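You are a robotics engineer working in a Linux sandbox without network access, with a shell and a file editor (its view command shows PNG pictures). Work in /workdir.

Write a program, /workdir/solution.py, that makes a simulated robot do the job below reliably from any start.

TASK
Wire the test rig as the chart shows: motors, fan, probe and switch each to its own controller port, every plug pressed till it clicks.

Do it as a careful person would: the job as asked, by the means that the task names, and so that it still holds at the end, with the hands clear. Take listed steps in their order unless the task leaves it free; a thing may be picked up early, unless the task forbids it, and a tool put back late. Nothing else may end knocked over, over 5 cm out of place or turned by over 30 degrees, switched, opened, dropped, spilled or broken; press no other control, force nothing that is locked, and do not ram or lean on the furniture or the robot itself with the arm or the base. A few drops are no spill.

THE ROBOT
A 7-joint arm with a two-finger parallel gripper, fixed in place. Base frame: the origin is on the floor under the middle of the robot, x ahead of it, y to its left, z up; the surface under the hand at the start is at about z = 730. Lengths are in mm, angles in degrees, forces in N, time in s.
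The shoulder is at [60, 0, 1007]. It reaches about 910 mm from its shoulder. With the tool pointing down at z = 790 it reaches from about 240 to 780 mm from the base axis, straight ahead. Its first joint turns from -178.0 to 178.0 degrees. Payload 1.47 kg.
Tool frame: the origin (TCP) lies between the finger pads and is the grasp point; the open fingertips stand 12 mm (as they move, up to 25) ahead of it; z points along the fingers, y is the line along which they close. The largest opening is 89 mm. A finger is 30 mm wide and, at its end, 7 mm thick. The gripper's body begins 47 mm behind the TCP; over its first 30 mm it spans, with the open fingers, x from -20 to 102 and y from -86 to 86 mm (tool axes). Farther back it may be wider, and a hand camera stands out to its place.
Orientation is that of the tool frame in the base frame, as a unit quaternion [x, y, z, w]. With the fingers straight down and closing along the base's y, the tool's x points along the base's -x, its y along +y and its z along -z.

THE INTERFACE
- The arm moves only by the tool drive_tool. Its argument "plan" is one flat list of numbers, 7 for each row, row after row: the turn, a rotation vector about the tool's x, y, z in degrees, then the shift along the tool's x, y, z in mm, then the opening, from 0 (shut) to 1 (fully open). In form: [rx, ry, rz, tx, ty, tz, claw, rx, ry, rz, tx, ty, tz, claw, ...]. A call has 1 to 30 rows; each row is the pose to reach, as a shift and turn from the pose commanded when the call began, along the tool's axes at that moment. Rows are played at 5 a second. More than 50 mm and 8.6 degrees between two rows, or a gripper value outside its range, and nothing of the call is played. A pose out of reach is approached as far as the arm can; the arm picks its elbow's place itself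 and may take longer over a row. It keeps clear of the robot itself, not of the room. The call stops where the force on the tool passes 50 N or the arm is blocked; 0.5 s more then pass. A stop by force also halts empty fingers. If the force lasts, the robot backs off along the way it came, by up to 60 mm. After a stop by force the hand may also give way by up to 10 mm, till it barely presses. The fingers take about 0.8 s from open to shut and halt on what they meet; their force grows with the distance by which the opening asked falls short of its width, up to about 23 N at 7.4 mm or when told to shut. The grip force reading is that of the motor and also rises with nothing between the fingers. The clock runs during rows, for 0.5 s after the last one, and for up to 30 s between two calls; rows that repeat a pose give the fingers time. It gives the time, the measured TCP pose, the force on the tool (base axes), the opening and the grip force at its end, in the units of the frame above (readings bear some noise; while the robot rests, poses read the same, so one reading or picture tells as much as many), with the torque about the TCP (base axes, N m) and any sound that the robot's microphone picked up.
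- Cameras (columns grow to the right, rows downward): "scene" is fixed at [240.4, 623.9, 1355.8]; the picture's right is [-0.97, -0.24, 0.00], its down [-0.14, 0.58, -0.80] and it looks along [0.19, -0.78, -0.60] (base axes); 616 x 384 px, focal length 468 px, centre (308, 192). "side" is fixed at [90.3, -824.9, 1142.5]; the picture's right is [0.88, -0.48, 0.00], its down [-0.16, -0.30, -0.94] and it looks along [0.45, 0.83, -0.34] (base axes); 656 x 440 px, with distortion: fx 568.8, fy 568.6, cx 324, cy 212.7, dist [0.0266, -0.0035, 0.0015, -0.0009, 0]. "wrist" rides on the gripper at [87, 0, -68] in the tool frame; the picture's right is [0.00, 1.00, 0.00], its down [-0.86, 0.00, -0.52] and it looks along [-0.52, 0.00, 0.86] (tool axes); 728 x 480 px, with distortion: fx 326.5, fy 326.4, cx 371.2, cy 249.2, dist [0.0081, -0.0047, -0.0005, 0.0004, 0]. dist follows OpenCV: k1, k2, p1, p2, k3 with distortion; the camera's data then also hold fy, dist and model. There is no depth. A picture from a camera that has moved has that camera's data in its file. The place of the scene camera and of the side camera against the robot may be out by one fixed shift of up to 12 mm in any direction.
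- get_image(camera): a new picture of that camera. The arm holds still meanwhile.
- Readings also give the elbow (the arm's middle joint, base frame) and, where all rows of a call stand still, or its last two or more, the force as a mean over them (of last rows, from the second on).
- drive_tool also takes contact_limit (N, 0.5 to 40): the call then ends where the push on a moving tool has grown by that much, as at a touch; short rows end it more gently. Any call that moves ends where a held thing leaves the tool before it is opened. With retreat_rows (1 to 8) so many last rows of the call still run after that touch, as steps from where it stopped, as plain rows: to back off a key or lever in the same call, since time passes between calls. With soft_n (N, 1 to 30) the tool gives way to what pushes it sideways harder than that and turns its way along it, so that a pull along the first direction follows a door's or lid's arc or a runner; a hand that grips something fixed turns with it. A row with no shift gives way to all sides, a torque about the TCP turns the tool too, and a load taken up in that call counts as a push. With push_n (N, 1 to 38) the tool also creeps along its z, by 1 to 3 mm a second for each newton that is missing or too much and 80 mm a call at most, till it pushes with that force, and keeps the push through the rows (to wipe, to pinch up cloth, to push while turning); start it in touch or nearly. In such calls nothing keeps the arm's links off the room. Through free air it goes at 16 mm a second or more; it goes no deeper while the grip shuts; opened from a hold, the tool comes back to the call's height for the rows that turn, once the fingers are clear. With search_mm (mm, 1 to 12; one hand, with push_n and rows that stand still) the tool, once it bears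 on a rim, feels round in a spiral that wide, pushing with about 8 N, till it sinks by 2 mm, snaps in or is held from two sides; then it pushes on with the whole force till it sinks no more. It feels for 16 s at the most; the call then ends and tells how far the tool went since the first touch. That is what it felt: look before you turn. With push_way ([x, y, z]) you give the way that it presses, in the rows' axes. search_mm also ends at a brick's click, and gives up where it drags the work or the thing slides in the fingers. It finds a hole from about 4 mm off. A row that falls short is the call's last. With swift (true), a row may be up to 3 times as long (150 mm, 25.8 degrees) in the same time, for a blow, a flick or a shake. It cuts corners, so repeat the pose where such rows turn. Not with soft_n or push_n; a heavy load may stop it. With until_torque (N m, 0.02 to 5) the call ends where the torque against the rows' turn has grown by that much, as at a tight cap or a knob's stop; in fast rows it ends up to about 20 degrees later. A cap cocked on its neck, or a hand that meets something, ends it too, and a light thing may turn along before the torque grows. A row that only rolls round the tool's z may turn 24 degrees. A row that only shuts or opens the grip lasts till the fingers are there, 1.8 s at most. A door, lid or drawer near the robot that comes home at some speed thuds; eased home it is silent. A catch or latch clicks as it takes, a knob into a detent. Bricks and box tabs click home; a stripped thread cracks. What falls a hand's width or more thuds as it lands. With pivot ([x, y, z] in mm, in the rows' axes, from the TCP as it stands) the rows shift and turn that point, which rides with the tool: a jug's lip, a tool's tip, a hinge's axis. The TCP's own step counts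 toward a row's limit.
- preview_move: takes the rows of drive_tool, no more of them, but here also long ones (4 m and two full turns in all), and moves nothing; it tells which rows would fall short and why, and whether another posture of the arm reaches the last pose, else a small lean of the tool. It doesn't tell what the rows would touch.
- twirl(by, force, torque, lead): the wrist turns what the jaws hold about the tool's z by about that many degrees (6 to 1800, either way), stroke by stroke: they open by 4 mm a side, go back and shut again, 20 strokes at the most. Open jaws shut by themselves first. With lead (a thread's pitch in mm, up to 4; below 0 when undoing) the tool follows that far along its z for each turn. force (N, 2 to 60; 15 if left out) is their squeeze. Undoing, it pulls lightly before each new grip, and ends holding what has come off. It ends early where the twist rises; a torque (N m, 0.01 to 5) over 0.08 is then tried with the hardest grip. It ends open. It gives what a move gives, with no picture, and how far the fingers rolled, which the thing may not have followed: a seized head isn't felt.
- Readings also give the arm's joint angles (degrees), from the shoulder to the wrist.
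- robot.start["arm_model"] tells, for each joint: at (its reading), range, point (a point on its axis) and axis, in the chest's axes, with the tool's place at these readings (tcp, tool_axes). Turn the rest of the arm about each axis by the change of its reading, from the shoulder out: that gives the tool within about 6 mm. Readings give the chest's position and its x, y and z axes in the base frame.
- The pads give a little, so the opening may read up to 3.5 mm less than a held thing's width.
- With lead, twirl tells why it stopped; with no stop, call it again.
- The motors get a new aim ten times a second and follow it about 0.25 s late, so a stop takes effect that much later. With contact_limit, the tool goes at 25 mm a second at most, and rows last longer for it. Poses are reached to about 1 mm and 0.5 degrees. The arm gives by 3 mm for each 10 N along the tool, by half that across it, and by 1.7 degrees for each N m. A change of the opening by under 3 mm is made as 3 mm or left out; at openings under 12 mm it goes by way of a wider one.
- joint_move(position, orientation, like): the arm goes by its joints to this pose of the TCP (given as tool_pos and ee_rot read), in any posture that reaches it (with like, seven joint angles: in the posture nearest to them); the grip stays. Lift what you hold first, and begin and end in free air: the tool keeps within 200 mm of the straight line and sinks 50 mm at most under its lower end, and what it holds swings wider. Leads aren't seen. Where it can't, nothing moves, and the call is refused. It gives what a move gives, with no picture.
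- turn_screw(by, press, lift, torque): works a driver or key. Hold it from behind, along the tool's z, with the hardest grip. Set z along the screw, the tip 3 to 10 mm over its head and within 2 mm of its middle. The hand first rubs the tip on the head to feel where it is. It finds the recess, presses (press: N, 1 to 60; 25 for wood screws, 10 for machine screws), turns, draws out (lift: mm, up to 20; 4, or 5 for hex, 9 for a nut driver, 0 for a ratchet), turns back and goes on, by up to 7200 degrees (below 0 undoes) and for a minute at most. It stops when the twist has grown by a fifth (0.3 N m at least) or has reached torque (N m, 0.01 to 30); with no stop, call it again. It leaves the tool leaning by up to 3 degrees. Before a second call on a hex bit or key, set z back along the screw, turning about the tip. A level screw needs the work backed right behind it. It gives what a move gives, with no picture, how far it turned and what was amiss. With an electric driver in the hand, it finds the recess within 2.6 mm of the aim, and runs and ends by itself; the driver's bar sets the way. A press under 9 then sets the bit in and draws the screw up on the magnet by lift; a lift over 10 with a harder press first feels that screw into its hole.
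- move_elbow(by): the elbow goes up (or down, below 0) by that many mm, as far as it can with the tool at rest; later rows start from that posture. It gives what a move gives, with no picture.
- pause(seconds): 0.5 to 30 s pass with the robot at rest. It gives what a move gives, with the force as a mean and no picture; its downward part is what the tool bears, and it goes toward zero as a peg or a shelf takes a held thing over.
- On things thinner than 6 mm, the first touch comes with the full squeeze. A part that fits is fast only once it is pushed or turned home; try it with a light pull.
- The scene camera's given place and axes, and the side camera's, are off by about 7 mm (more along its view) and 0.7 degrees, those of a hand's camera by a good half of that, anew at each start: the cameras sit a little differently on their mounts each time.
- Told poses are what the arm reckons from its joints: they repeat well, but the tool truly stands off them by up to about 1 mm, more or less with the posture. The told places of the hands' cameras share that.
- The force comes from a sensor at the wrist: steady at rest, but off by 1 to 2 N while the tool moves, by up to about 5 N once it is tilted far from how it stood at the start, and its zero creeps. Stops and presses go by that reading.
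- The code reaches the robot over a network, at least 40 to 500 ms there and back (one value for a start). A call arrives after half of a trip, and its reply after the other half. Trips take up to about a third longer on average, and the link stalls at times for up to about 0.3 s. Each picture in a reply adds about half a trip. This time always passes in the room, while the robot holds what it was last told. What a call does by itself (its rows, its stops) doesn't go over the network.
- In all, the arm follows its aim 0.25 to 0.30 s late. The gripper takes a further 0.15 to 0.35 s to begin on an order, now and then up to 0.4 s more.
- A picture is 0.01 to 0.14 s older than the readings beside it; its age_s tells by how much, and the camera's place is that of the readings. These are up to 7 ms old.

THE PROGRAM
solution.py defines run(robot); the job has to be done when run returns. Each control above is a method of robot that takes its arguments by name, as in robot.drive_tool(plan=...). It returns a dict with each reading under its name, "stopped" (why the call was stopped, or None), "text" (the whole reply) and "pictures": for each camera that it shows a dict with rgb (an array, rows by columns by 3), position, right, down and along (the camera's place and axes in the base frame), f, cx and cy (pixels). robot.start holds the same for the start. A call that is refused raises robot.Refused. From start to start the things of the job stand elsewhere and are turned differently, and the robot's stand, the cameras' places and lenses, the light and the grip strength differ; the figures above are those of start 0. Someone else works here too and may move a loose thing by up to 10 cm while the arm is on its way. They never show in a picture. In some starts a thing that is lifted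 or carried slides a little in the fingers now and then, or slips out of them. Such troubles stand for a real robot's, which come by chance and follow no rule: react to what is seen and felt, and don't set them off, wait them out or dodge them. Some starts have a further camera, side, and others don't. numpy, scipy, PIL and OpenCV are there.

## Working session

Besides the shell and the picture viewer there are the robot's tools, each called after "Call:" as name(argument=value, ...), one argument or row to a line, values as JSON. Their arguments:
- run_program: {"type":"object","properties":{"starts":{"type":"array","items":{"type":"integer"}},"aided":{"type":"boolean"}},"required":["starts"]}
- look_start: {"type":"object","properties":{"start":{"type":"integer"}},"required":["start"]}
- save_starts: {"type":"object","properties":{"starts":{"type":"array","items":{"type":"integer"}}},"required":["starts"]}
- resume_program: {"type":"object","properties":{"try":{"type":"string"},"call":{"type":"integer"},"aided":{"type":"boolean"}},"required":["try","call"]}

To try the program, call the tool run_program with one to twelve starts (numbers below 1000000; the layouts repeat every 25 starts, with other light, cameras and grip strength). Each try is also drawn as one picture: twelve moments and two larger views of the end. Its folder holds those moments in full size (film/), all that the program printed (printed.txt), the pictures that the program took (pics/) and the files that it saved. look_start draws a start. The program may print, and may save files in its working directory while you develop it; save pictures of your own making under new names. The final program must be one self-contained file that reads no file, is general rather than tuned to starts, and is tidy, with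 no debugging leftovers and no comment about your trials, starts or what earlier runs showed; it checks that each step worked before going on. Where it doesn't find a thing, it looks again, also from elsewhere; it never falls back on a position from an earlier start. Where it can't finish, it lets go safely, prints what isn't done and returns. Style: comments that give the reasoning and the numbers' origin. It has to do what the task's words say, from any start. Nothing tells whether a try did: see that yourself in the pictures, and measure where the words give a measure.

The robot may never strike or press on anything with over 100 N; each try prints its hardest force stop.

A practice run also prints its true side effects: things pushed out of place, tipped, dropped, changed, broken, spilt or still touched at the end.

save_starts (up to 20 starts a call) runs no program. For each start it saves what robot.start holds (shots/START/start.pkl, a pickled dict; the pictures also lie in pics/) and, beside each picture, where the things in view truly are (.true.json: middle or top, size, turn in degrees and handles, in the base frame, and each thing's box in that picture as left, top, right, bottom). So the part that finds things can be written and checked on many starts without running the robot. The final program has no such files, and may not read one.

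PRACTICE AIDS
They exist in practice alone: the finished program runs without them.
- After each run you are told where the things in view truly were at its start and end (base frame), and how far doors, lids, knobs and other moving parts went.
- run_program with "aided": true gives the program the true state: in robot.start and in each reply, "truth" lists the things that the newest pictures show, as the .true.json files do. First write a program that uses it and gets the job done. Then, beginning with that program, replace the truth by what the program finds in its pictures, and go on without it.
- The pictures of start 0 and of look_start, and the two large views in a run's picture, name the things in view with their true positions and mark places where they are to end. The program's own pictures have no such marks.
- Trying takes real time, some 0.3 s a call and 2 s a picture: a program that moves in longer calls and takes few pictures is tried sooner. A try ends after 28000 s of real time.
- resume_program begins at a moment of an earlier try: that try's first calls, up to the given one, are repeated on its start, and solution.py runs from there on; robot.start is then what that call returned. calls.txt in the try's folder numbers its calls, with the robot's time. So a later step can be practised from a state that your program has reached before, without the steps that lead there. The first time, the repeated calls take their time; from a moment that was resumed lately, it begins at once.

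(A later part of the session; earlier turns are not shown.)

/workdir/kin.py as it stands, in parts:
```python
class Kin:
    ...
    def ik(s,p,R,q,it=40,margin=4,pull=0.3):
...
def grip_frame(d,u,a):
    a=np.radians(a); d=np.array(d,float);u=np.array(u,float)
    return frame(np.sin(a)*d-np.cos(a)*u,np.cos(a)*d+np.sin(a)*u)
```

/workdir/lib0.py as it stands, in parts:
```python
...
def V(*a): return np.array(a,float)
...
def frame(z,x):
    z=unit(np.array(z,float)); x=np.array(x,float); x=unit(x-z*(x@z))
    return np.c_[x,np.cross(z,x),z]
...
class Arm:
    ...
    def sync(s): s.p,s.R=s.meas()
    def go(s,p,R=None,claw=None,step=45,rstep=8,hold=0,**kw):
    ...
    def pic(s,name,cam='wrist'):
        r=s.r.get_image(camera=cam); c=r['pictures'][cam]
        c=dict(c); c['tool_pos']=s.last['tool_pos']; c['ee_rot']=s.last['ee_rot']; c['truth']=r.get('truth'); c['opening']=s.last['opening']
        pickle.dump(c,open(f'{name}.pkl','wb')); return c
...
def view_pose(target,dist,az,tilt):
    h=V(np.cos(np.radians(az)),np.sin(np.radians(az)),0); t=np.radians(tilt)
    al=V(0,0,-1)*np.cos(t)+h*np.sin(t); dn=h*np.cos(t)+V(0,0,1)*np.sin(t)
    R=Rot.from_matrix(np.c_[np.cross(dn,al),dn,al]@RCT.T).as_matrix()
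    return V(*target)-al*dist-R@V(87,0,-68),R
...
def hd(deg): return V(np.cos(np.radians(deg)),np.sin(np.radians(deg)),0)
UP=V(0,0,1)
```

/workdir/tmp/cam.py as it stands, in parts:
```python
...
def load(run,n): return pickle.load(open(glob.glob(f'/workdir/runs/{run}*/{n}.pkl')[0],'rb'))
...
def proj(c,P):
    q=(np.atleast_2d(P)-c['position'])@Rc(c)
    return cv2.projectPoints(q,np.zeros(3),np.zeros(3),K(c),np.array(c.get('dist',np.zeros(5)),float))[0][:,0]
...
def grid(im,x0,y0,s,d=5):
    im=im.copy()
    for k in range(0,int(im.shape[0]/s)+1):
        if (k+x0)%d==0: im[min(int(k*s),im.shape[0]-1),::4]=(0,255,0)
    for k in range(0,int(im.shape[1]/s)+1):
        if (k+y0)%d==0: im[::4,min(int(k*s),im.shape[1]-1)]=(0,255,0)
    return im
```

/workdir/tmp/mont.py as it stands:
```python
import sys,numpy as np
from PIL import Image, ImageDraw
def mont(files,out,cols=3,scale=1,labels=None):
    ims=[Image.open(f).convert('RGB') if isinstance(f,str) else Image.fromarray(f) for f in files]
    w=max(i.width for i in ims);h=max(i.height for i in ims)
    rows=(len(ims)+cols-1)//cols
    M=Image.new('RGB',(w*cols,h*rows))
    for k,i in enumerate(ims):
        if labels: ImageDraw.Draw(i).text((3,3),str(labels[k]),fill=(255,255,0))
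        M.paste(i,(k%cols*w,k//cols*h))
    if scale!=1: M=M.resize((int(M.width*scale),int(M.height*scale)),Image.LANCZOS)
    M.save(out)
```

Call:
run_program(
  starts=[0,25,50],
  aided=true,
)

```text
start 0: the program ran to its end; ended at 63 s after 27 calls; force stops 0; side effects: none; picture: runs/008_start0/film.png
truly, at the start (base frame, mm): black motor lead middle [600.0, 149.0, 732.0]; motor lead plug middle [503.0, 201.0, 735.0], turned -115.0 degrees; motor lead plug middle [485.0, 161.0, 735.0], turned -115.0 degrees; red fan lead middle [331.0, -7.0, 734.0]; fan lead plug middle [372.0, 200.0, 735.0], turned 169.0 degrees; fan lead plug middle [290.0, -214.0, 735.0], turned -10.0 degrees; black motor lead middle [354.0, -152.0, 733.0]; motor lead plug middle [312.0, 55.0, 735.0], turned -169.0 degrees; motor lead plug middle [400.0, -357.0, 735.0], turned 12.0 degrees; blue probe lead middle [425.0, -45.0, 732.0]; probe lead plug middle [427.0, 166.0, 735.0], turned 180.0 degrees; probe lead plug middle [424.0, -257.0, 735.0], turned 0.0 degrees; black motor lead middle [614.0, -358.0, 732.0]; motor lead plug middle [512.0, -310.0, 735.0], turned -104.0 degrees; motor lead plug middle [501.0, -353.0, 735.0], turned -104.0 degrees; yellow switch lead middle [339.0, -120.0, 732.0]
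truly, at the end (base frame, mm): black motor lead middle [600.0, 149.0, 732.0]; motor lead plug middle [503.0, 201.0, 735.0], turned -115.0 degrees; motor lead plug middle [485.0, 161.0, 735.0], turned -115.0 degrees; red fan lead middle [331.0, -7.0, 734.0]; fan lead plug middle [372.0, 200.0, 735.0], turned 169.0 degrees; fan lead plug middle [290.0, -214.0, 735.0], turned -10.0 degrees; black motor lead middle [354.0, -152.0, 733.0]; motor lead plug middle [312.0, 55.0, 735.0], turned -169.0 degrees; motor lead plug middle [400.0, -357.0, 735.0], turned 12.0 degrees; blue probe lead middle [425.0, -45.0, 732.0]; probe lead plug middle [427.0, 166.0, 735.0], turned 180.0 degrees; probe lead plug middle [424.0, -257.0, 735.0], turned 0.0 degrees; black motor lead middle [614.0, -358.0, 732.0]; motor lead plug middle [512.0, -310.0, 735.0], turned -104.0 degrees; motor lead plug middle [501.0, -353.0, 735.0], turned -104.0 degrees; yellow switch lead middle [339.0, -120.0, 732.0]
0.2, 151.9, 10.7, -65.2]
## 60 755.2 [300.0, -600.0, 755.3] [0.4 0.8 3.3] [-0.03 -0.01 -0.02] 29.5
go [ 300.  -600.   785.2] err [-0.8  0.6  0.1] 0.16 F [0.9, -0.8, 1.5] op 29.5 0.0 q [-0.5, 82.3, -65.7, 102.8, 147.4, 10.7, -65.1]
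go [ 300.  -600.   778.9] err [-0.4  0.1  0.4] 0.18 F [1.6, -1.1, 1.4] op 29.5 0.0 q [3.0, 92.4, -69.5, 102.4, 157.7, 11.6, -64.8]
STOP stopped in row 20: the force on the tool changed by as much as was asked; the commanded pose now lies on the row's line, as far along as the tool got
go [ 300.  -600.   749.9] err [-0.6  0.   3.9] 0.48 F [1.3, -1.0, 2.0] op 29.5 0.0 q [2.9, 97.0, -68.9, 100.2, 160.7, 11.1, -63.4]
go [ 299.4 -600.   752.3] err [0.2 0.  1.5] 0.26 F [1.0, -0.8, 4.8] op 29.5 0.0 q [2.7, 96.7, -68.8, 100.1, 160.3, 10.9, -63.4]
## 65 753.9 [299.6, -600.0, 753.8] [-0.6  0.3  3.4] [-0.06 -0.06  0.03] 29.5
go [ 300.  -600.   783.9] err [ 0.2  1.1 -1.3] 0.49 F [1.2, -1.1, 1.4] op 29.5 0.1 q [3.3, 92.1, -69.6, 102.9, 156.0, 11.6, -63.4]
go [ 300.  -600.   777.5] err [ 0.5  0.1 -0.4] 0.23 F [1.6, -0.9, 1.3] op 29.5 0.0 q [5.5, 100.6, -72.0, 101.5, 163.9, 10.5, -62.3]
STOP stopped in row 20: the arm was blocked (forearm on something outside); the commanded pose is now the measured one
go [ 300.  -600.   748.5] err [ 2.  -0.9 15. ] 0.97 F [1.8, -0.8, 1.6] op 29.5 0.1 q [5.6, 104.4, -72.2, 99.5, 166.4, 9.4, -60.7]
go [ 302.  -600.9  762. ] err [0.4 0.  2.1] 0.1 F [1.7, -0.9, 1.4] op 29.5 0.2 q [5.5, 104.5, -72.3, 99.3, 166.4, 9.3, -60.6]
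## 70 752.5 [302.4, -600.9, 764.1] [0.1 0.  0.1] [ 0.   -0.01 -0.01] 29.5
go [ 300.  -600.   782.5] err [-0.5  0.  -1.8] 0.28 F [1.8, -0.8, 1.6] op 29.5 0.0 q [6.1, 101.9, -72.7, 101.9, 164.0, 10.6, -60.7]
STOP stopped in row 3: the arm was blocked; the commanded pose is now the measured one
go [ 300.  -600.   775.8] err [ 1.2 -0.2  6.2] 0.33 F [1.7, -0.7, 1.3] op 29.5 0.0 q [7.4, 108.1, -74.7, 100.4, 168.9, 8.4, -59.5]
STOP stopped in row 8: the arm was blocked (forearm on something outside); the commanded pose is now the measured one
go [ 300.  -600.   746.8] err [ 2.8 -0.7 38.4] 0.57 F [1.3, -0.6, 0.5] op 29.5 0.1 q [7.6, 108.7, -75.2, 100.3, 169.2, 8.2, -58.9]
go [ 302.8 -600.7  783.7] err [-0.1  0.1  2.7] 0.34 F [1.8, -0.7, 1.5] op 29.5 0.1 q [7.7, 108.9, -75.3, 100.3, 169.4, 8.1, -58.8]
## 75 750.8 [302.7, -600.6, 786.4] [0.1 0.  0.2] [ 0.02 -0.01 -0.01] 29.5
go [ 300.  -600.   780.8] err [ 3.8 -0.4  7.1] 0.69 F [1.6, -0.7, 1.3] op 29.5 0.0 q [7.9, 109.3, -75.6, 100.4, 169.9, 8.2, -58.6]

start 25: the program ran to its end; ended at 53 s after 27 calls; force stops 0; side effects: lead stop b is still touched; picture: runs/008_start25/film.png
truly, at the start (base frame, mm): black motor lead middle [600.0, 149.0, 732.0]; motor lead plug middle [503.0, 202.0, 735.0], turned -115.0 degrees; motor lead plug middle [485.0, 162.0, 735.0], turned -115.0 degrees; red fan lead middle [331.0, -7.0, 734.0]; fan lead plug middle [372.0, 200.0, 735.0], turned 169.0 degrees; fan lead plug middle [290.0, -213.0, 735.0], turned -10.0 degrees; black motor lead middle [355.0, -151.0, 733.0]; motor lead plug middle [311.0, 55.0, 735.0], turned -169.0 degrees; motor lead plug middle [401.0, -357.0, 735.0], turned 12.0 degrees; blue probe lead middle [425.0, -45.0, 732.0]; probe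 lead plug middle [427.0, 166.0, 735.0], turned 180.0 degrees; probe lead plug middle [424.0, -257.0, 735.0], turned 0.0 degrees; black motor lead middle [614.0, -358.0, 732.0]; motor lead plug middle [512.0, -310.0, 735.0], turned -104.0 degrees; motor lead plug middle [501.0, -353.0, 735.0], turned -104.0 degrees; yellow switch lead middle [339.0, -120.0, 732.0]
truly, at the end (base frame, mm): black motor lead middle [600.0, 149.0, 732.0]; motor lead plug middle [503.0, 202.0, 735.0], turned -115.0 degrees; motor lead plug middle [485.0, 162.0, 735.0], turned -115.0 degrees; red fan lead middle [331.0, -7.0, 733.0]; fan lead plug middle [372.0, 200.0, 735.0], turned 169.0 degrees; fan lead plug middle [290.0, -214.0, 735.0], turned -10.0 degrees; black motor lead middle [355.0, -151.0, 733.0]; motor lead plug middle [312.0, 55.0, 735.0], turned -170.0 degrees; motor lead plug middle [401.0, -357.0, 735.0], turned 12.0 degrees; blue probe lead middle [425.0, -45.0, 732.0]; probe lead plug middle [427.0, 166.0, 735.0], turned 180.0 degrees; probe lead plug middle [424.0, -257.0, 735.0], turned 0.0 degrees; black motor lead middle [614.0, -358.0, 732.0]; motor lead plug middle [512.0, -310.0, 735.0], turned -104.0 degrees; motor lead plug middle [501.0, -353.0, 735.0], turned -104.0 degrees; yellow switch lead middle [341.0, -125.0, 732.0]
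299.7, -600.6, 754.9] [-0.2  1.1  3.9] [ 0.03  0.07 -0.02] 29.6
go [ 300.  -600.   785.2] err [ 0.2  0.4 -0.3] 0.11 F [-0.1, -0.2, -0.3] op 29.6 0.1 q [-39.0, 52.4, -17.9, 115.0, 39.8, -40.5, 2.6]
go [ 300.  -600.   778.9] err [ 0.   0.7 -0. ] 0.31 F [-0.2, 0.2, -0.2] op 29.6 0.0 q [-39.0, 56.6, -17.6, 113.7, 39.6, -46.9, 5.0]
STOP stopped in row 20: the force on the tool changed by as much as was asked; the commanded pose now lies on the row's line, as far along as the tool got
go [ 300.  -600.   749.9] err [0.2 0.7 3.6] 0.08 F [0.0, 0.5, 0.7] op 29.6 0.0 q [-39.4, 61.2, -17.2, 110.9, 39.7, -48.4, 6.6]
go [ 300.2 -599.3  752. ] err [0.  0.  1.4] 0.22 F [-0.3, 1.1, 3.4] op 29.6 0.6 q [-39.4, 61.4, -17.2, 110.8, 39.8, -48.6, 6.6]
## 65 753.9 [300.2, -599.3, 753.4] [-0.1  0.9  3.6] [ 0.05  0.07 -0.04] 29.6
go [ 300.  -600.   783.9] err [ 0.   0.1 -0.9] 0.11 F [-0.1, 0.4, 0.1] op 29.6 0.0 q [-38.6, 56.1, -18.2, 113.9, 39.7, -46.7, 5.0]
go [ 300.  -600.   777.5] err [-0.2 -0.4  0.3] 0.08 F [-0.1, 0.0, -0.2] op 29.6 0.0 q [-38.3, 61.1, -18.4, 111.4, 40.5, -52.9, 7.1]
STOP stopped in row 18: the arm was blocked (hand on something outside); the commanded pose is now the measured one
go [ 300.  -600.   748.5] err [ 2.3 -6.8 21.7] 1.62 F [0.2, -0.1, -0.4] op 29.6 0.0 q [-38.6, 63.9, -18.5, 108.5, 40.7, -53.7, 8.3]
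go [ 302.3 -606.8  768.7] err [ 0.5 -0.1  1.8] 0.1 F [0.1, -0.1, -0.1] op 29.6 0.1 q [-38.6, 64.0, -18.5, 108.4, 40.8, -53.8, 8.3]
## 70 752.5 [302.8, -606.9, 770.5] [ 0.2 -0.1  0.1] [ 0.02  0.01 -0.03] 29.6
go [ 300.  -600.   782.5] err [ 0.   1.7 -2.6] 0.36 F [-0.2, -0.2, -0.5] op 29.6 0.1 q [-38.1, 61.4, -18.5, 111.7, 40.4, -54.2, 8.3]
STOP stopped in row 3: the arm was blocked (hand on something outside); the commanded pose is now the measured one
go [ 300.  -600.   775.8] err [ 1.8 -1.9  6. ] 1.55 F [0.4, -0.1, -0.2] op 29.6 0.0 q [-37.8, 63.4, -19.0, 109.8, 41.2, -56.2, 8.4]
STOP stopped in row 8: the arm was blocked (hand on something outside); the commanded pose is now the measured one
go [ 300.  -600.   746.8] err [ 3.9 -6.5 39.8] 1.54 F [0.1, 0.0, -0.3] op 29.6 0.1 q [-37.8, 64.0, -19.2, 108.6, 41.5, -56.7, 9.0]
go [ 303.9 -606.5  785.1] err [ 0.3 -0.2  1.7] 0.25 F [0.0, -0.2, -0.4] op 29.6 0.1 q [-37.9, 64.1, -19.2, 108.4, 41.4, -56.8, 9.2]
## 75 750.8 [304.2, -606.7, 786.8] [-0.4 -0.1 -0.2] [-0.03 -0.01  0.04] 29.6
go [ 300.  -600.   780.8] err [ 4.9 -3.3  9.1] 1.1 F [-0.1, 0.0, 0.0] op 29.6 0.0 q [-37.8, 63.8, -19.0, 109.2, 41.1, -57.9, 9.9]

start 50: the program ran to its end; ended at 55 s after 27 calls; force stops 0; side effects: none; picture: runs/008_start50/film.png
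truly, at the start (base frame, mm): black motor lead middle [600.0, 149.0, 732.0]; motor lead plug middle [503.0, 202.0, 735.0], turned -115.0 degrees; motor lead plug middle [485.0, 162.0, 735.0], turned -115.0 degrees; red fan lead middle [331.0, -7.0, 734.0]; fan lead plug middle [372.0, 200.0, 735.0], turned 169.0 degrees; fan lead plug middle [290.0, -213.0, 735.0], turned -10.0 degrees; black motor lead middle [355.0, -151.0, 733.0]; motor lead plug middle [311.0, 55.0, 735.0], turned -169.0 degrees; motor lead plug middle [401.0, -357.0, 735.0], turned 12.0 degrees; blue probe lead middle [425.0, -45.0, 732.0]; probe lead plug middle [427.0, 166.0, 735.0], turned 180.0 degrees; probe lead plug middle [424.0, -257.0, 735.0], turned 0.0 degrees; black motor lead middle [614.0, -358.0, 732.0]; motor lead plug middle [512.0, -310.0, 735.0], turned -104.0 degrees; motor lead plug middle [501.0, -353.0, 735.0], turned -104.0 degrees; yellow switch lead middle [339.0, -120.0, 732.0]
truly, at the end (base frame, mm): black motor lead middle [600.0, 149.0, 732.0]; motor lead plug middle [503.0, 202.0, 735.0], turned -115.0 degrees; motor lead plug middle [485.0, 162.0, 735.0], turned -115.0 degrees; red fan lead middle [331.0, -7.0, 734.0]; fan lead plug middle [372.0, 200.0, 735.0], turned 169.0 degrees; fan lead plug middle [290.0, -213.0, 735.0], turned -10.0 degrees; black motor lead middle [355.0, -151.0, 733.0]; motor lead plug middle [311.0, 55.0, 735.0], turned -169.0 degrees; motor lead plug middle [401.0, -357.0, 735.0], turned 12.0 degrees; blue probe lead middle [425.0, -45.0, 732.0]; probe lead plug middle [427.0, 166.0, 735.0], turned 180.0 degrees; probe lead plug middle [424.0, -257.0, 735.0], turned 0.0 degrees; black motor lead middle [614.0, -358.0,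 732.0]; motor lead plug middle [512.0, -310.0, 735.0], turned -104.0 degrees; motor lead plug middle [501.0, -353.0, 735.0], turned -104.0 degrees; yellow switch lead middle [339.0, -120.0, 732.0]
 119.4] 168.79 F [-0.1, -0.6, -0.1] op 29.1 0.1 q [-151.2, -83.6, 82.3, 112.8, 68.7, 154.2, 165.9]
go [ 300.  -600.   751.2] err [ 92.5 533.2 118.5] 168.79 F [-0.5, -0.2, -0.5] op 29.1 0.0 q [-150.8, -85.7, 85.3, 114.1, 71.9, 152.1, 166.2]
go [ 300.  -600.   749.7] err [ 92.5 533.2 119.2] 168.79 F [-0.5, -0.3, -0.4] op 29.1 0.0 q [-150.8, -85.7, 85.4, 114.1, 72.0, 152.0, 166.2]
## 60 755.2 [392.5, -66.8, 868.9] [-0.4  0.3 -0.3] [ 0.01 -0.02 -0.04] 29.1
go [ 300.  -600.   785.2] err [ 92.6 532.9 118.9] 168.82 F [-0.1, 0.0, -0.3] op 29.1 0.0 q [-151.1, -83.3, 81.7, 112.9, 68.2, 154.4, 166.0]
go [ 300.  -600.   778.9] err [ 92.6 532.9 119. ] 168.72 F [-0.1, -0.3, 0.1] op 29.1 0.0 q [-153.7, -81.2, 86.5, 110.9, 67.4, 154.6, 165.8]
go [ 300.  -600.   749.9] err [ 93.  532.4 118.6] 168.88 F [-0.1, -0.2, -0.2] op 29.1 0.0 q [-153.7, -83.3, 89.4, 111.6, 70.5, 152.6, 165.9]
go [ 300.  -600.   748.4] err [ 92.8 532.3 119.3] 168.72 F [-0.2, 0.0, -0.1] op 29.1 0.1 q [-153.7, -83.4, 89.5, 111.6, 70.6, 152.5, 165.9]
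## 65 753.9 [392.8, -67.7, 867.7] [-0.1  0.3 -0.2] [ 0.    0.   -0.03] 29.1
go [ 300.  -600.   783.9] err [ 92.8 532.9 118.5] 168.84 F [-0.2, 0.2, -0.2] op 29.1 0.0 q [-153.6, -80.3, 86.3, 110.8, 66.9, 154.4, 166.2]
go [ 300.  -600.   777.5] err [ 93.5 532.7 118.6] 168.65 F [-0.1, -0.4, 0.0] op 29.1 0.0 q [-156.5, -78.9, 91.2, 108.7, 66.3, 155.0, 165.7]
go [ 300.  -600.   748.5] err [ 92.9 532.4 118.8] 168.76 F [0.0, -0.4, -0.3] op 29.1 0.1 q [-156.7, -81.1, 93.9, 109.1, 69.1, 153.0, 165.6]
go [ 300. -600.  747.] err [ 92.8 532.5 118.4] 168.76 F [-0.4, -0.4, -0.1] op 29.1 0.1 q [-156.8, -81.2, 94.1, 109.2, 69.3, 152.9, 165.6]
## 70 752.5 [392.8, -67.5, 865.4] [-0.3  0.  -0.1] [ 0.02  0.   -0.03] 29.1
go [ 300.  -600.   782.5] err [ 92.3 533.  119. ] 168.71 F [-0.2, -0.1, 0.1] op 29.1 0.1 q [-156.2, -78.1, 90.8, 108.9, 65.6, 154.9, 165.9]
go [ 300.  -600.   775.8] err [ 92.9 532.5 119.1] 168.7 F [-0.4, -0.4, -0.3] op 29.1 0.0 q [-159.4, -75.1, 96.7, 107.0, 64.6, 153.9, 167.1]
go [ 300.  -600.   746.8] err [ 92.8 532.6 118.9] 168.65 F [-0.3, -0.3, -0.1] op 29.1 0.1 q [-160.2, -77.5, 99.7, 106.8, 67.2, 152.1, 166.8]
go [ 300.  -600.   745.3] err [ 93.  532.5 119.4] 168.65 F [-0.3, 0.0, -0.3] op 29.1 0.1 q [-160.3, -77.6, 99.8, 106.8, 67.3, 152.1, 166.8]
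## 75 750.8 [393.0, -67.5, 864.7] [0.1 0.4 0. ] [-0.01  0.01  0.02] 29.1
go [ 300.  -600.   780.8] err [ 92.7 532.7 118.6] 168.7 F [0.0, -0.3, 0.1] op 29.1 0.0 q [-159.4, -74.6, 96.6, 107.0, 64.1, 154.2, 167.3]
```

```bash
cd /workdir/tmp; ls -ld --time-style=full-iso ../runs/*; grep -h '##' ../runs/00[89]*/printed.txt ../runs/01*/printed.txt
```

```text
drwxr-xr-x 3 agent agent 4096 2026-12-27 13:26:26.454598919 +0000 ../runs/002_start1
drwxr-xr-x 4 agent agent 4096 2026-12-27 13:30:22.662596317 +0000 ../runs/004_start0
drwxr-xr-x 4 agent agent 4096 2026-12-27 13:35:36.466592860 +0000 ../runs/005_start0
drwxr-xr-x 4 agent agent 4096 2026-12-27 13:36:40.518592154 +0000 ../runs/006_start0
drwxr-xr-x 4 agent agent 4096 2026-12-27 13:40:53.842589364 +0000 ../runs/007_start0
drwxr-xr-x 4 agent agent 4096 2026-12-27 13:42:50.310588081 +0000 ../runs/008_start0
drwxr-xr-x 4 agent agent 4096 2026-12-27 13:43:14.322587816 +0000 ../runs/008_start25
drwxr-xr-x 4 agent agent 4096 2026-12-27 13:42:48.126588105 +0000 ../runs/008_start50
## 55 756.3 [300.3, -600.2, 756.3] [0.3 1.  3.1] [-0.04  0.02 -0.03] 29.5
## 60 755.2 [300.0, -600.0, 755.3] [0.4 0.8 3.3] [-0.03 -0.01 -0.02] 29.5
## 65 753.9 [299.6, -600.0, 753.8] [-0.6  0.3  3.4] [-0.06 -0.06  0.03] 29.5
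## 70 752.5 [302.4, -600.9, 764.1] [0.1 0.  0.1] [ 0.   -0.01 -0.01] 29.5
## 75 750.8 [302.7, -600.6, 786.4] [0.1 0.  0.2] [ 0.02 -0.01 -0.01] 29.5
## 55 756.3 [300.8, -600.0, 756.0] [-0.5  0.6  2.1] [-0.1  -0.01  0.04] 29.6
## 60 755.2 [299.7, -600.6, 754.9] [-0.2  1.1  3.9] [ 0.03  0.07 -0.02] 29.6
## 65 753.9 [300.2, -599.3, 753.4] [-0.1  0.9  3.6] [ 0.05  0.07 -0.04] 29.6
## 70 752.5 [302.8, -606.9, 770.5] [ 0.2 -0.1  0.1] [ 0.02  0.01 -0.03] 29.6
## 75 750.8 [304.2, -606.7, 786.8] [-0.4 -0.1 -0.2] [-0.03 -0.01  0.04] 29.6
## 55 756.3 [393.1, -67.5, 869.4] [0.  0.  0.2] [-0.02  0.   -0.01] 29.1
## 60 755.2 [392.5, -66.8, 868.9] [-0.4  0.3 -0.3] [ 0.01 -0.02 -0.04] 29.1
## 65 753.9 [392.8, -67.7, 867.7] [-0.1  0.3 -0.2] [ 0.    0.   -0.03] 29.1
## 70 752.5 [392.8, -67.5, 865.4] [-0.3  0.  -0.1] [ 0.02  0.   -0.03] 29.1
## 75 750.8 [393.0, -67.5, 864.7] [0.1 0.4 0. ] [-0.01  0.01  0.02] 29.1grep: ../runs/01*/printed.txt: No such file or directory
```

```bash
cd /workdir/tmp; python3 -c "
from cam import *
from scipy.spatial.transform import Rotation as Rot
ims=[]
for n,ax in (('s0',0),('s1',1)):
    c=load('008_start0',n);R=Rot.from_quat(c['ee_rot']).as_matrix();p=np.array(c['tool_pos'])
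    s=2.5;Z,X=np.meshgrid(np.arange(-260,40,1/s),np.arange(-120,130,1/s),indexing='ij')
    uv=proj(c,p+Z.reshape(-1,1)*R[:,2]+X.reshape(-1,1)*R[:,ax]).reshape(*X.shape,2).astype(np.float32)
    ims.append(grid(cv2.remap(c['rgb'],uv[...,0],uv[...,1],cv2.INTER_CUBIC),-260,-120,s,20))
mont(ims,'a.png',2)
"
```

```text
(no output)
```

View /workdir/tmp/a.png

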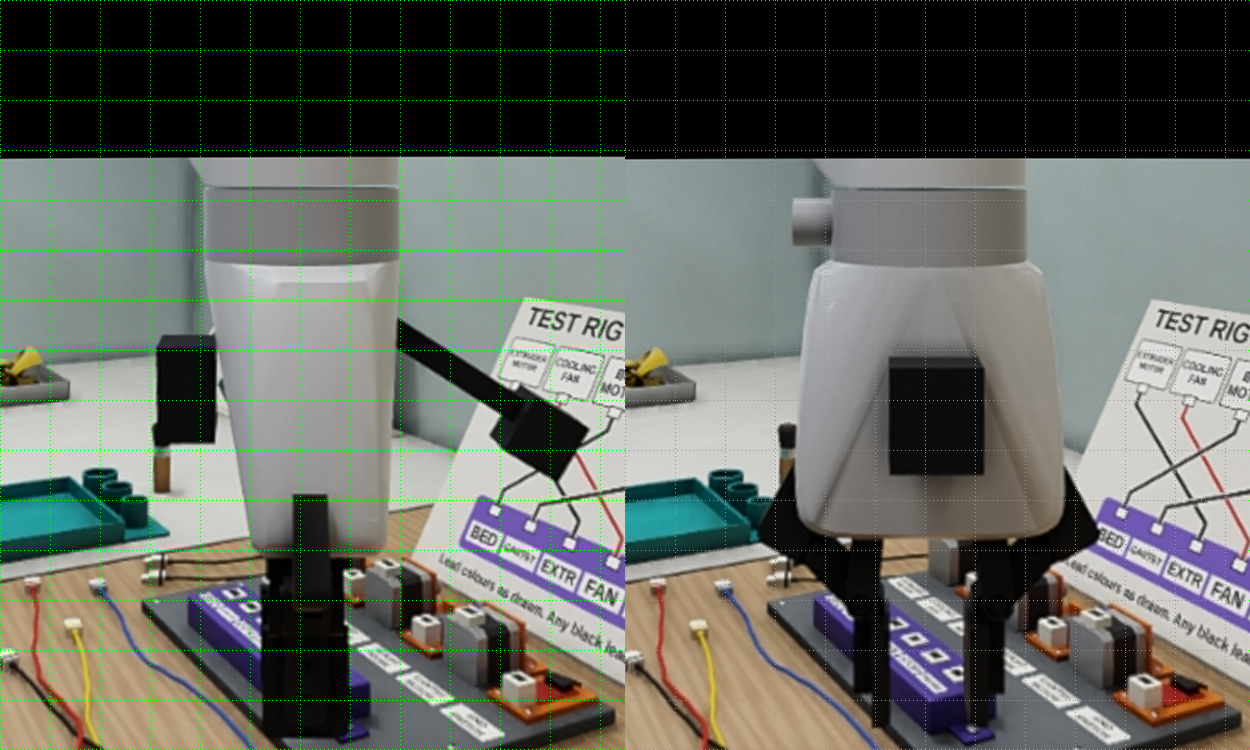

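```bash
cd /workdir; sed -i "s/^def V(\*a).*/&\n_print=print\ndef print(*a): _print(*a,file=open('log.txt','a'))/" lib0.py; cat > e4.py <<'E'
AA=66;SS=12
def tcp_for(sh,d,u,a=AA,s=SS):
    R=grip_frame(d,u,a); return sh-s*d-4.3*u-R@V(-15,0,25),R
def settle(A,p,R):
    for i in range(3):
        A.sync()
        if np.linalg.norm(A.p-p)<.25: break
        A.go(p,R)
def run(robot):
    A=Arm(robot);K=Kin(robot.start)
    def jm(p,R,seed=None):
        q,e,P=K.ik(p,R,A.last['joint angles'] if seed is None else seed); print('want',q.round(),round(e,1))
        try: A.jm(p,R,q)
        except robot.Refused as e: print('refused',e); A.go(p,R)
    jm(V(400,100,900),frame([0,0,-1],[0,1,0]),[14,0,0,130,0,50,-76])
    A.go(A.p,claw=0.33,hold=2)
    d=hd(79); sh=V(372,200,735)+d*7.5
    p,R=tcp_for(sh,d,UP)
    jm(p+UP*100,grip_frame(d,UP,30));jm(p+UP*80,R); A.go(p+UP*6,R,hold=1)
    A.go(p-UP*4,R,contact_limit=3,step=1.5); print(A.last['tool_pos'],p)
    A.go(A.p+UP*0.7,R); A.pic('b1')
    A.go(A.p,claw=0,hold=5)
    A.go(A.p+UP*70);A.pic('b2')
    jm(V(380,150,850),grip_frame(d,UP,20));jm(V(400,60,870),grip_frame(-UP,d,AA))
    so=V(498.6,-80.9,770)
    p,R=tcp_for(so,-UP,V(-1,0,0))
    jm(p+V(-30,50,70),grip_frame(-UP,hd(130),AA));jm(p+UP*60,R)
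    A.go(p+UP*10,R);settle(A,p+UP*10,R); A.pic('b3')
    for k in range(16):
        A.go(A.p-UP*1,hold=2); print('##',(V(*A.last['tool_pos'])-p).round(1),A.last['contact_force'],A.last['moment'],[k for k in A.last if 'sound' in k or 'hear' in k or 'click' in k])
        if A.last['contact_force'][2]>25 or 'click' in A.last['text']: print(A.last['text'],A.last.keys())
        if A.last['contact_force'][2]>25: break
    A.pic('b4')
    A.go(A.p,claw=0.27,hold=4);A.go(A.p+UP*30);A.pic('b5');A.go(A.p+UP*100-V(100,0,0));A.pic('s0','side')
E
cat lib0.py kin.py e4.py > solution.py
```

```text
(no output)
```

Call:
run_program(
  starts=[0],
  aided=true,
)

```text
start 0: the program ran to its end; ended at 64 s after 42 calls; force stops 0; side effects: none; picture: runs/009_start0/film.png
truly, at the start (base frame, mm): black motor lead middle [600.0, 149.0, 732.0]; motor lead plug middle [503.0, 201.0, 735.0], turned -115.0 degrees; motor lead plug middle [485.0, 161.0, 735.0], turned -115.0 degrees; red fan lead middle [331.0, -7.0, 734.0]; fan lead plug middle [372.0, 200.0, 735.0], turned 169.0 degrees; fan lead plug middle [290.0, -214.0, 735.0], turned -10.0 degrees; black motor lead middle [354.0, -152.0, 733.0]; motor lead plug middle [312.0, 55.0, 735.0], turned -169.0 degrees; motor lead plug middle [400.0, -357.0, 735.0], turned 12.0 degrees; blue probe lead middle [425.0, -45.0, 732.0]; probe lead plug middle [427.0, 166.0, 735.0], turned 180.0 degrees; probe lead plug middle [424.0, -257.0, 735.0], turned 0.0 degrees; black motor lead middle [614.0, -358.0, 732.0]; motor lead plug middle [512.0, -310.0, 735.0], turned -104.0 degrees; motor lead plug middle [501.0, -353.0, 735.0], turned -104.0 degrees; yellow switch lead middle [339.0, -120.0, 732.0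]
truly, at the end (base frame, mm): black motor lead middle [600.0, 149.0, 732.0]; motor lead plug middle [503.0, 201.0, 735.0], turned -115.0 degrees; motor lead plug middle [485.0, 161.0, 735.0], turned -115.0 degrees; red fan lead middle [455.0, -188.0, 768.0]; fan lead plug middle [499.0, -81.0, 778.0], turned -90.0 degrees; fan lead plug middle [282.0, -239.0, 735.0], turned -80.0 degrees; black motor lead middle [355.0, -152.0, 733.0]; motor lead plug middle [311.0, 55.0, 735.0], turned -169.0 degrees; motor lead plug middle [400.0, -357.0, 735.0], turned 12.0 degrees; blue probe lead middle [425.0, -45.0, 732.0]; probe lead plug middle [427.0, 166.0, 735.0], turned 180.0 degrees; probe lead plug middle [424.0, -257.0, 735.0], turned 0.0 degrees; black motor lead middle [614.0, -358.0, 732.0]; motor lead plug middle [512.0, -310.0, 735.0], turned -104.0 degrees; motor lead plug middle [501.0, -353.0, 735.0], turned -104.0 degrees; yellow switch lead middle [339.0, -120.0, 732.0]
```

```bash
cd /workdir/tmp; grep -v '^go.*op 1[34].*' ../runs/009*/log.txt | cut -c1-200; python3 -c "
from cam import *
ims=[cv2.resize(load('009',f'b{i}')['rgb'][260:480,220:520],None,fx=2,fy=2,interpolation=cv2.INTER_CUBIC) for i in (1,2,3,4,5)]
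ims+=[load('009',f's{i}')['rgb'][:,30:630] for i in (0,)]
mont(ims,'a.png',3,scale=.8)
"
```

```text
want [ 16. -17.   0. 146.   0.  51. -74.] 0.0
jm [400. 100. 900.] err [-0.1  0.1 -0.2] q [16.1, -17.1, 0.3, 146.2, 0.0, 50.9, -73.4] None 2.2
go [399.9 100.1 899.8] err [-0.1  0.1  0.1] 0.2 F [0.1, -0.2, -0.3] op 29.5 0.1 q [16.2, -17.2, 0.2, 146.3, 0.0, 50.9, -73.5]
want [ 35. -18. -14. 161.  48.  28. -99.] 0.0
jm [367.9 179.2 854.6] err [-0.  -0.4 -0.1] q [34.8, -18.3, -13.1, 161.0, 48.3, 28.3, -98.8] None 6.7
want [  43.    2.  -45.  160.   91.   66. -159.] 0.0
jm [367.9 179.2 834.6] err [ 0.4 -0.2  0.1] q [32.2, 1.8, -34.3, 159.6, 90.4, 65.6, -159.3] None 9.0
go [367.9 179.2 760.6] err [-0.8 -0.1 -0.2] 0.28 F [0.8, 2.1, -3.5] op 29.5 0.1 q [29.5, 23.6, -30.3, 154.4, 100.5, 76.4, -172.3]
STOP stopped in row 7: the force on the tool changed by as much as was asked; the commanded pose now lies on the row's line, as far along as the tool got
go [367.9 179.2 750.6] err [-0.3 -0.2  3.4] 0.28 F [1.0, 2.1, -2.6] op 29.5 0.3 q [29.1, 25.4, -29.7, 153.7, 101.2, 77.2, -173.2]
[367.6, 179.0, 754.0] [367.9476774  179.15260749 754.57159794]
go [367.6 179.  754.7] err [0.1 0.1 0.2] 0.23 F [0.7, 2.2, -3.4] op 29.5 0.0 q [29.1, 25.2, -29.9, 153.5, 100.6, 77.1, -173.0]
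want [ 26. -16.  -7. 158.  31.  31. -86.] 0.0
jm [380. 150. 850.] err [0.1 0.4 0. ] q [25.5, -16.0, -6.7, 158.1, 30.4, 31.4, -85.4] None 21.5
want [  9.  -6.  13. 140. -22.  60. -44.] 0.0
jm [400.  60. 870.] err [ 0.5 -0.2  0.4] q [11.4, -5.9, 10.1, 140.5, -21.9, 60.4, -44.4] None 23.6
want [  9. -14.  -9. 153. -42.  31. -94.] 0.0
jm [449.  -30.9 868.7] err [-0.4  0.1  0.5] q [8.5, -13.6, -7.7, 153.3, -41.7, 31.4, -94.9] None 25.7
want [  65.  -48.  -83.  149.  -78.   38. -140.] 0.0
jm [479.  -80.9 858.7] err [-0.2  0.1 -0.4] q [65.0, -45.8, -83.3, 148.7, -76.6, 36.2, -140.6] None 28.2
## [-0.5 -0.5 10. ] [0.8, 0.7, -0.2] [-0.09, 0.1, -0.05] []
## [-0.2 -0.2  8.9] [0.5, 2.2, 0.3] [-0.07, 0.11, -0.04] []
## [-0.6  0.   8.3] [0.7, 1.7, 1.2] [-0.09, 0.07, -0.05] []
## [-0.6  0.1  7.8] [0.6, 1.3, 2.3] [-0.1, 0.06, -0.05] []
## [-0.6  0.   7.1] [0.1, 1.2, 3.6] [-0.08, 0.02, -0.05] []
## [-0.7  0.1  6.9] [-0.6, 1.2, 5.0] [-0.09, 0.02, -0.05] []
## [-0.7  0.1  6.4] [-1.4, 1.0, 6.9] [-0.09, -0.01, -0.06] []
## [-0.7  0.1  6. ] [-2.3, 0.8, 9.4] [-0.11, -0.02, -0.06] []
## [-0.7  0.1  5.9] [-2.7, 0.7, 10.1] [-0.11, -0.02, -0.06] []
## [-0.4 -0.1  4.9] [-3.1, 1.5, 10.2] [-0.1, -0.02, -0.05] []
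## [-0.2  0.   4.5] [-3.0, 0.4, 11.6] [-0.13, -0.04, -0.07] []
## [0.5 0.1 4.1] [-2.6, 0.0, 13.0] [-0.11, -0.07, -0.07] []
## [0.6 0.1 3.9] [-2.3, 0.1, 13.7] [-0.11, -0.09, -0.06] []
## [1.  0.2 3.4] [-2.0, 0.2, 14.9] [-0.13, -0.12, -0.07] []
## [1.3 0.1 0.5] [-1.3, 0.8, 12.1] [-0.14, -0.11, -0.07] ['heard']
## [1.3 0.1 0.4] [-2.2, 0.7, 14.1] [-0.15, -0.14, -0.08] []
go [479.  -80.9 792.7] err [1.2 0.1 6.4] 0.84 F [0.8, 0.8, -0.2] op 24.1 0.1 q [76.4, -44.0, -100.4, 147.1, -93.3, 28.5, -128.8]
go [479.  -80.9 822.7] err [-0.9 -0.8  0.6] 0.12 F [0.8, 1.0, -0.1] op 24.1 0.0 q [71.2, -42.5, -93.2, 148.3, -84.5, 30.1, -134.8]
go [379.  -80.9 922.7] err [-0.3 -0.3  0.5] 0.33 F [0.6, 1.1, -0.3] op 24.1 0.0 q [33.4, -65.8, -53.9, 164.0, -59.8, 53.4, -155.3]
```

View /workdir/tmp/a.png

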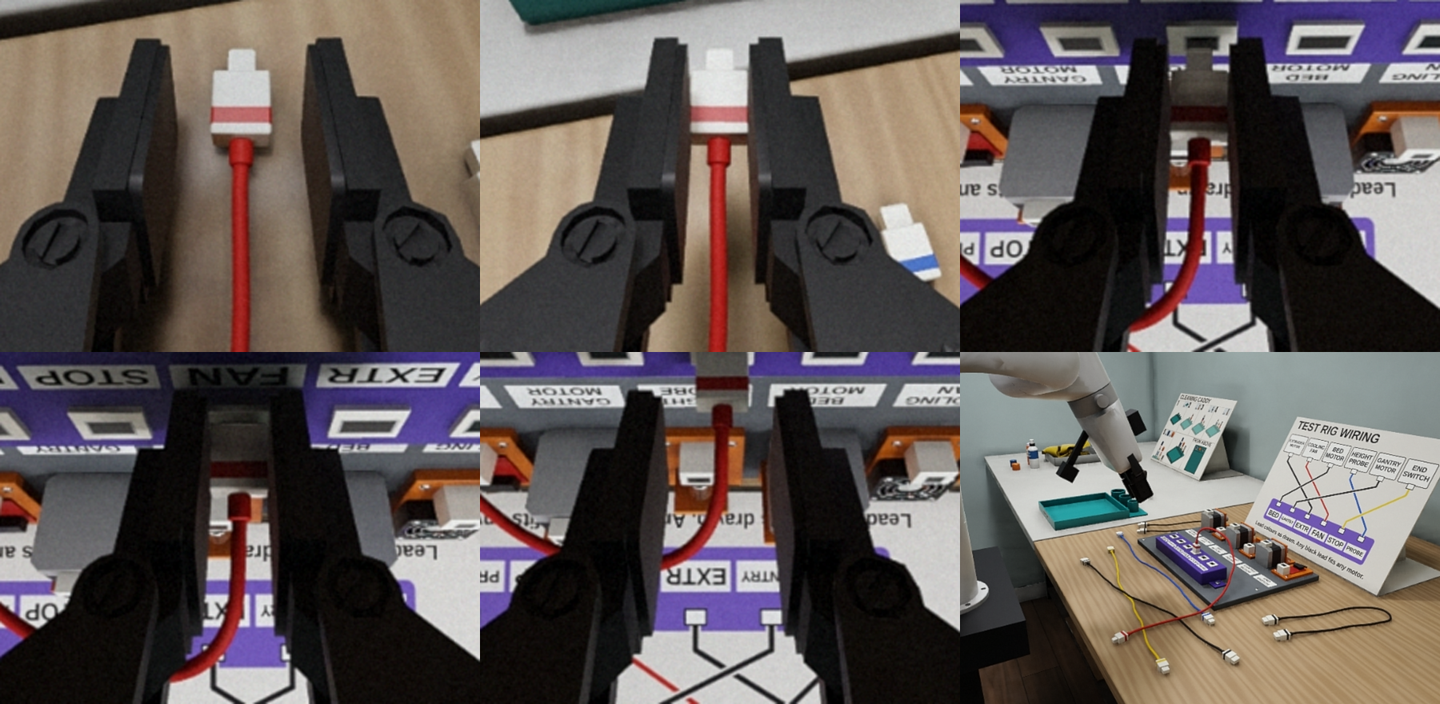

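```bash
cd /workdir; cat lib0.py kin.py > tmp/k.py; cat >> tmp/k.py <<'E'
print=_print
st=pickle.load(open('/workdir/shots/0/start.pkl','rb'));K=Kin(st)
K.lim[5]=[5,145];K.lim[3]=[0,168]
def best(p,R,sg):
    out=[]
    az=np.degrees(np.arctan2(p[1],p[0]))
    for seed in ([az,20,0,120,-sg*90,70,sg*150],[az+sg*50,50,-sg*50,120,-sg*30,60,sg*140],[az-sg*40,50,sg*50,100,-sg*50,120,sg*160]):
        q,e,P=K.ik(p,R,seed,it=40)
        if e<1 and P[3][2]>950: out.append((max(abs(q[6])-150,0)+max(q[5]-110,0)+max(25-q[5],0)+max(q[3]-150,0),q,P))
    return min(out,key=lambda o:o[0]) if out else None
for y in (0,-150,-300):
  for x in (200,300,400,500,600,700):
    s=f'{x},{y}: '
    for d in range(-180,180,30):
        R=grip_frame(hd(d),UP,66)
        o=[b for b in (best(V(x,y,755),R,sg) for sg in (1,-1)) if b]
        s+=f' {d}:'+('%3d'%min(b[0] for b in o) if o else '  -')
    print(s)
print(best(V(300,-236,755),grip_frame(hd(-170),UP,66),1)[1].round(),best(V(300,-236,755),grip_frame(hd(-170),UP,66),-1)[1].round())
E
time python3 tmp/k.py; tail -3 runs/009*/calls.txt
```

```text
200,0:  -180:  0 -150:  0 -120:  0 -90:  7 -60: 24 -30:  - 0:  - 30:  - 60: 24 90:  7 120:  0 150:  0
300,0:  -180:  0 -150:  0 -120:  0 -90:  0 -60: 31 -30:  - 0:  - 30:  - 60: 31 90:  0 120:  0 150:  0
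400,0:  -180:  9 -150:  0 -120:  0 -90:  0 -60: 10 -30:  - 0:  - 30:  - 60: 10 90:  0 120:  0 150:  0
500,0:  -180: 34 -150:  4 -120:  0 -90:  0 -60:  6 -30:  4 0:  - 30:  4 60:  5 90:  0 120:  0 150:  4
600,0:  -180:  - -150:  - -120:  0 -90:  0 -60:  0 -30:  0 0:  - 30:  0 60:  0 90:  0 120:  0 150:  -
700,0:  -180:  - -150:  - -120:  - -90:  0 -60:  0 -30:  0 0:  - 30:  0 60:  0 90:  0 120:  - 150:  -
200,-150:  -180:  0 -150:  0 -120:  8 -90:  - -60:  - -30:  - 0:  - 30: 10 60:  0 90:  0 120:  0 150:  0
300,-150:  -180:  0 -150:  0 -120:  0 -90: 15 -60:  - -30:  - 0:  - 30: 14 60:  0 90:  0 120:  0 150:  2
400,-150:  -180:  0 -150:  0 -120:  0 -90:  0 -60: 16 -30:  - 0:  - 30: 13 60:  0 90:  0 120:  0 150: 10
500,-150:  -180:  - -150:  0 -120:  0 -90:  0 -60:  0 -30:  3 0:  2 30:  0 60:  0 90:  0 120:  0 150:  -
600,-150:  -180:  - -150:  - -120:  0 -90:  0 -60:  0 -30:  0 0:  0 30:  0 60:  0 90:  0 120:  - 150:  -
700,-150:  -180:  - -150:  - -120:  - -90:  0 -60:  0 -30:  0 0:  0 30:  0 60:  0 90:  - 120:  - 150:  -
200,-300:  -180:  0 -150:  0 -120: 20 -90:  - -60:  - -30:  - 0: 18 30:  0 60:  0 90:  0 120:  5 150:  0
300,-300:  -180:  0 -150:  0 -120:  0 -90: 13 -60:  - -30: 33 0: 13 30:  0 60:  0 90:  0 120: 10 150:  2
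400,-300:  -180:  0 -150:  0 -120:  0 -90:  1 -60:  4 -30:  5 0:  0 30:  0 60:  0 90:  0 120: 19 150:  -
500,-300:  -180:  - -150:  0 -120:  0 -90:  0 -60:  0 -30:  - 0:  0 30:  0 60:  0 90:  0 120:  - 150:  -
600,-300:  -180:  - -150:  - -120:  0 -90:  0 -60:  0 -30:  - 0:  0 30:  0 60:  0 90:  - 120:  - 150:  -
700,-300:  -180:  - -150:  - -120:  - -90:  0 -60:  0 -30:  0 0:  0 30:  0 60:  - 90:  - 120:  - 150:  -
[ 21.  58. -48. 111.   1.  81. 137.] [ -75.   74.   65.  104.  -65.  127. -166.]
40 61.5 s get_image
41 63.4 s drive_tool
42 63.8 s get_image
real	0m21.080s
user	0m21.125s
sys	0m0.068s
```

```bash
cd /workdir; cat > e6.py <<'E'
AA=66;SS=12
def tcp_for(sh,d,u,a=AA,s=SS):
    R=grip_frame(d,u,a); return sh-s*d-4.3*u-R@V(-15,0,25),R
def settle(A,p,R):
    for i in range(3):
        A.sync()
        if np.linalg.norm(A.p-p)<.25: break
        A.go(p,R)
def run(robot):
    A=Arm(robot);K=Kin(pickle.load(open('/workdir/shots/0/start.pkl','rb')) if 'arm_model' not in robot.start else robot.start)
    K.lim[5]=[5,145];K.lim[3]=[0,168]
    def best(p,R,sg):
        out=[]
        az=np.degrees(np.arctan2(p[1],p[0]))
        for seed in ([az,20,0,120,-sg*90,70,sg*150],[az+sg*50,50,-sg*50,120,-sg*30,60,sg*140],[az-sg*40,50,sg*50,100,-sg*50,120,sg*160]):
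            q,e,P=K.ik(p,R,seed,it=40)
            if e<1 and P[3][2]>950: out.append((max(abs(q[6])-150,0)+max(q[5]-110,0)+max(25-q[5],0)+max(q[3]-150,0),q,P))
        return min(out,key=lambda o:o[0])[1]
    def jm(p,R,seed=None):
        q,e,P=K.ik(p,R,A.last['joint angles'] if seed is None else seed); print('want',q.round(),round(e,1))
        try: A.jm(p,R,q)
        except robot.Refused as e: print('refused',e); A.go(p,R)
    def plugs(name):
        return [t for t in A.pic('t','side')['truth'] if t['name']==name]
    def do(t,so,tag):
        phi=(t['yaw']-90+180)%360-180; d=hd(phi); sg=-1 if phi>0 else 1
        p,R=tcp_for(V(*t['centre'][:2],735)+d*7.5,d,UP)
        q=best(p,R,sg)
        # chain backwards from the pick to an upright pose
        chain=[]
        for a,h in ((66,70),(35,130),(0,180)):
            Ra=grip_frame(d,UP,a);q=K.ik(p+UP*h,Ra,q)[0];chain.append((p+UP*h,Ra,q))
        A.go(A.p,claw=0.33,hold=2)
        jm(V(450,0,950),frame([0,0,-1],[1,0,0]),[0,0,0,120,0,60,0])
        for c in chain[::-1]: jm(*c)
        A.go(p+UP*6,R,hold=1)
        A.go(p-UP*4,R,contact_limit=3,step=1.5); print(A.last['tool_pos'],p)
        A.go(A.p+UP*0.7,R)
        A.go(A.p,claw=0,hold=5);A.pic(tag+'0')
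        p0=A.p+UP*40;A.go(p0)
        p,R=tcp_for(so,-UP,V(-1,0,0)); p1=p+UP*70
        for f,pit,yw in ((.25,45,0),(.5,90,0),(.75,90,.5),(1,90,1)):
            h=hd(phi+yw*(-sg*180-phi));c,s=np.cos(np.radians(pit)),np.sin(np.radians(pit))
            pp=p0+(p1-p0)*f;pp[2]=p0[2]+(p1[2]-p0[2])*min(1,2*f)
            jm(pp,grip_frame(c*h-s*UP,s*h+c*UP,AA))
        A.pic(tag+'1','side')
        A.go(p+UP*10,R);settle(A,p+UP*10,R); A.pic(tag+'2')
        A.go(p-UP*12,contact_limit=22,step=1.5);print(A.last['text'],p)
        A.go(A.p,claw=0.27,hold=4);A.go(A.p+UP*120);A.go(A.p-V(150,0,0));A.pic(tag+'3','side')
    C=lambda y:V(498.6,-64.9+y,770);D=lambda y,z:V(620.5,-64.9+y,z)
    do(min(plugs('fan lead plug'),key=lambda t:t['centre'][2]),D(84,764),'a')
    do(min(plugs('motor lead plug'),key=lambda t:t['centre'][0]),C(16),'b')
    do(min([t for t in plugs('motor lead plug') if t['centre'][2]<745],key=lambda t:t['centre'][0]),D(140,792),'c')
    A.go(*view_pose((560,-45,750),300,0,10));A.pic('top')
E
cat lib0.py kin.py e6.py > solution.py
```

```text
(no output)
```

Call:
resume_program(
  try="runs/009_start0",
  call=42,
  aided=true,
)

```text
start 0: the program ran to its end; ended at 212 s after 82 calls; force stops 0; side effects: none; picture: runs/010_start0/film.png
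truly, at the start (base frame, mm): black motor lead middle [600.0, 149.0, 732.0]; motor lead plug middle [503.0, 201.0, 735.0], turned -115.0 degrees; motor lead plug middle [485.0, 161.0, 735.0], turned -115.0 degrees; red fan lead middle [331.0, -7.0, 734.0]; fan lead plug middle [372.0, 200.0, 735.0], turned 169.0 degrees; fan lead plug middle [290.0, -214.0, 735.0], turned -10.0 degrees; black motor lead middle [354.0, -152.0, 733.0]; motor lead plug middle [312.0, 55.0, 735.0], turned -169.0 degrees; motor lead plug middle [400.0, -357.0, 735.0], turned 12.0 degrees; blue probe lead middle [425.0, -45.0, 732.0]; probe lead plug middle [427.0, 166.0, 735.0], turned 180.0 degrees; probe lead plug middle [424.0, -257.0, 735.0], turned 0.0 degrees; black motor lead middle [614.0, -358.0, 732.0]; motor lead plug middle [512.0, -310.0, 735.0], turned -104.0 degrees; motor lead plug middle [501.0, -353.0, 735.0], turned -104.0 degrees; yellow switch lead middle [339.0, -120.0, 732.0]
truly, at the end (base frame, mm): black motor lead middle [600.0, 149.0, 732.0]; motor lead plug middle [503.0, 201.0, 735.0], turned -115.0 degrees; motor lead plug middle [485.0, 161.0, 735.0], turned -115.0 degrees; red fan lead middle [595.0, 20.0, 809.0]; fan lead plug middle [499.0, -81.0, 778.0], turned -90.0 degrees; fan lead plug middle [622.0, 19.0, 776.0], turned -90.0 degrees; black motor lead middle [621.0, 12.0, 811.0]; motor lead plug middle [498.0, -49.0, 778.0], turned -90.0 degrees; motor lead plug middle [622.0, 75.0, 804.0], turned -90.0 degrees; blue probe lead middle [425.0, -45.0, 732.0]; probe lead plug middle [427.0, 166.0, 735.0], turned 180.0 degrees; probe lead plug middle [425.0, -257.0, 735.0], turned 0.0 degrees; black motor lead middle [614.0, -358.0, 732.0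]; motor lead plug middle [512.0, -310.0, 735.0], turned -104.0 degrees; motor lead plug middle [501.0, -353.0, 735.0], turned -104.0 degrees; yellow switch lead middle [339.0, -120.0, 732.0]
```

```bash
cd /workdir/tmp; ls -d ../runs/010*; grep -E 'STOP|heard|refused|contact_f|tool_pos|^\[' ../runs/010*/log.txt | cut -c1-200; python3 -c "
from cam import *
ims=[]
for t in 'abc':
  try: ims+=[load('010',t+'1')['rgb'][100:,100:],load('010',t+'2')['rgb'][140:,90:646],load('010',t+'3')['rgb'][100:,100:]]
  except: pass
mont(ims,'a.png',3,scale=1)
"
```

```text
../runs/010_start0
STOP stopped in row 7: the force on the tool changed by as much as was asked; the commanded pose now lies on the row's line, as far along as the tool got
[303.0, -235.0, 753.8] [ 302.91494013 -235.31213176  754.57159794]
STOP stopped in row 15: the force on the tool changed by as much as was asked; the commanded pose now lies on the row's line, as far along as the tool got
tool_pos: [604.3, 18.7, 795.4]
contact_force: [-0.6, 1.2, 2.5]
STOP stopped in row 7: the force on the tool changed by as much as was asked; the commanded pose now lies on the row's line, as far along as the tool got
[316.0, 34.2, 754.3] [315.0523226   34.15260749 754.57159794]
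STOP stopped in row 15: the force on the tool changed by as much as was asked; the commanded pose now lies on the row's line, as far along as the tool got
tool_pos: [479.3, -48.8, 797.9]
contact_force: [3.2, 1.9, 0.2]
heard: snap
STOP stopped in row 7: the force on the tool changed by as much as was asked; the commanded pose now lies on the row's line, as far along as the tool got
[397.5, -337.8, 754.0] [ 397.14902235 -337.84322863  754.57159794]
refused it found no way there; nothing moved
STOP stopped in row 15: the force on the tool changed by as much as was asked; the commanded pose now lies on the row's line, as far along as the tool got
tool_pos: [603.9, 75.1, 823.6]
contact_force: [0.3, 0.9, 1.5]
```

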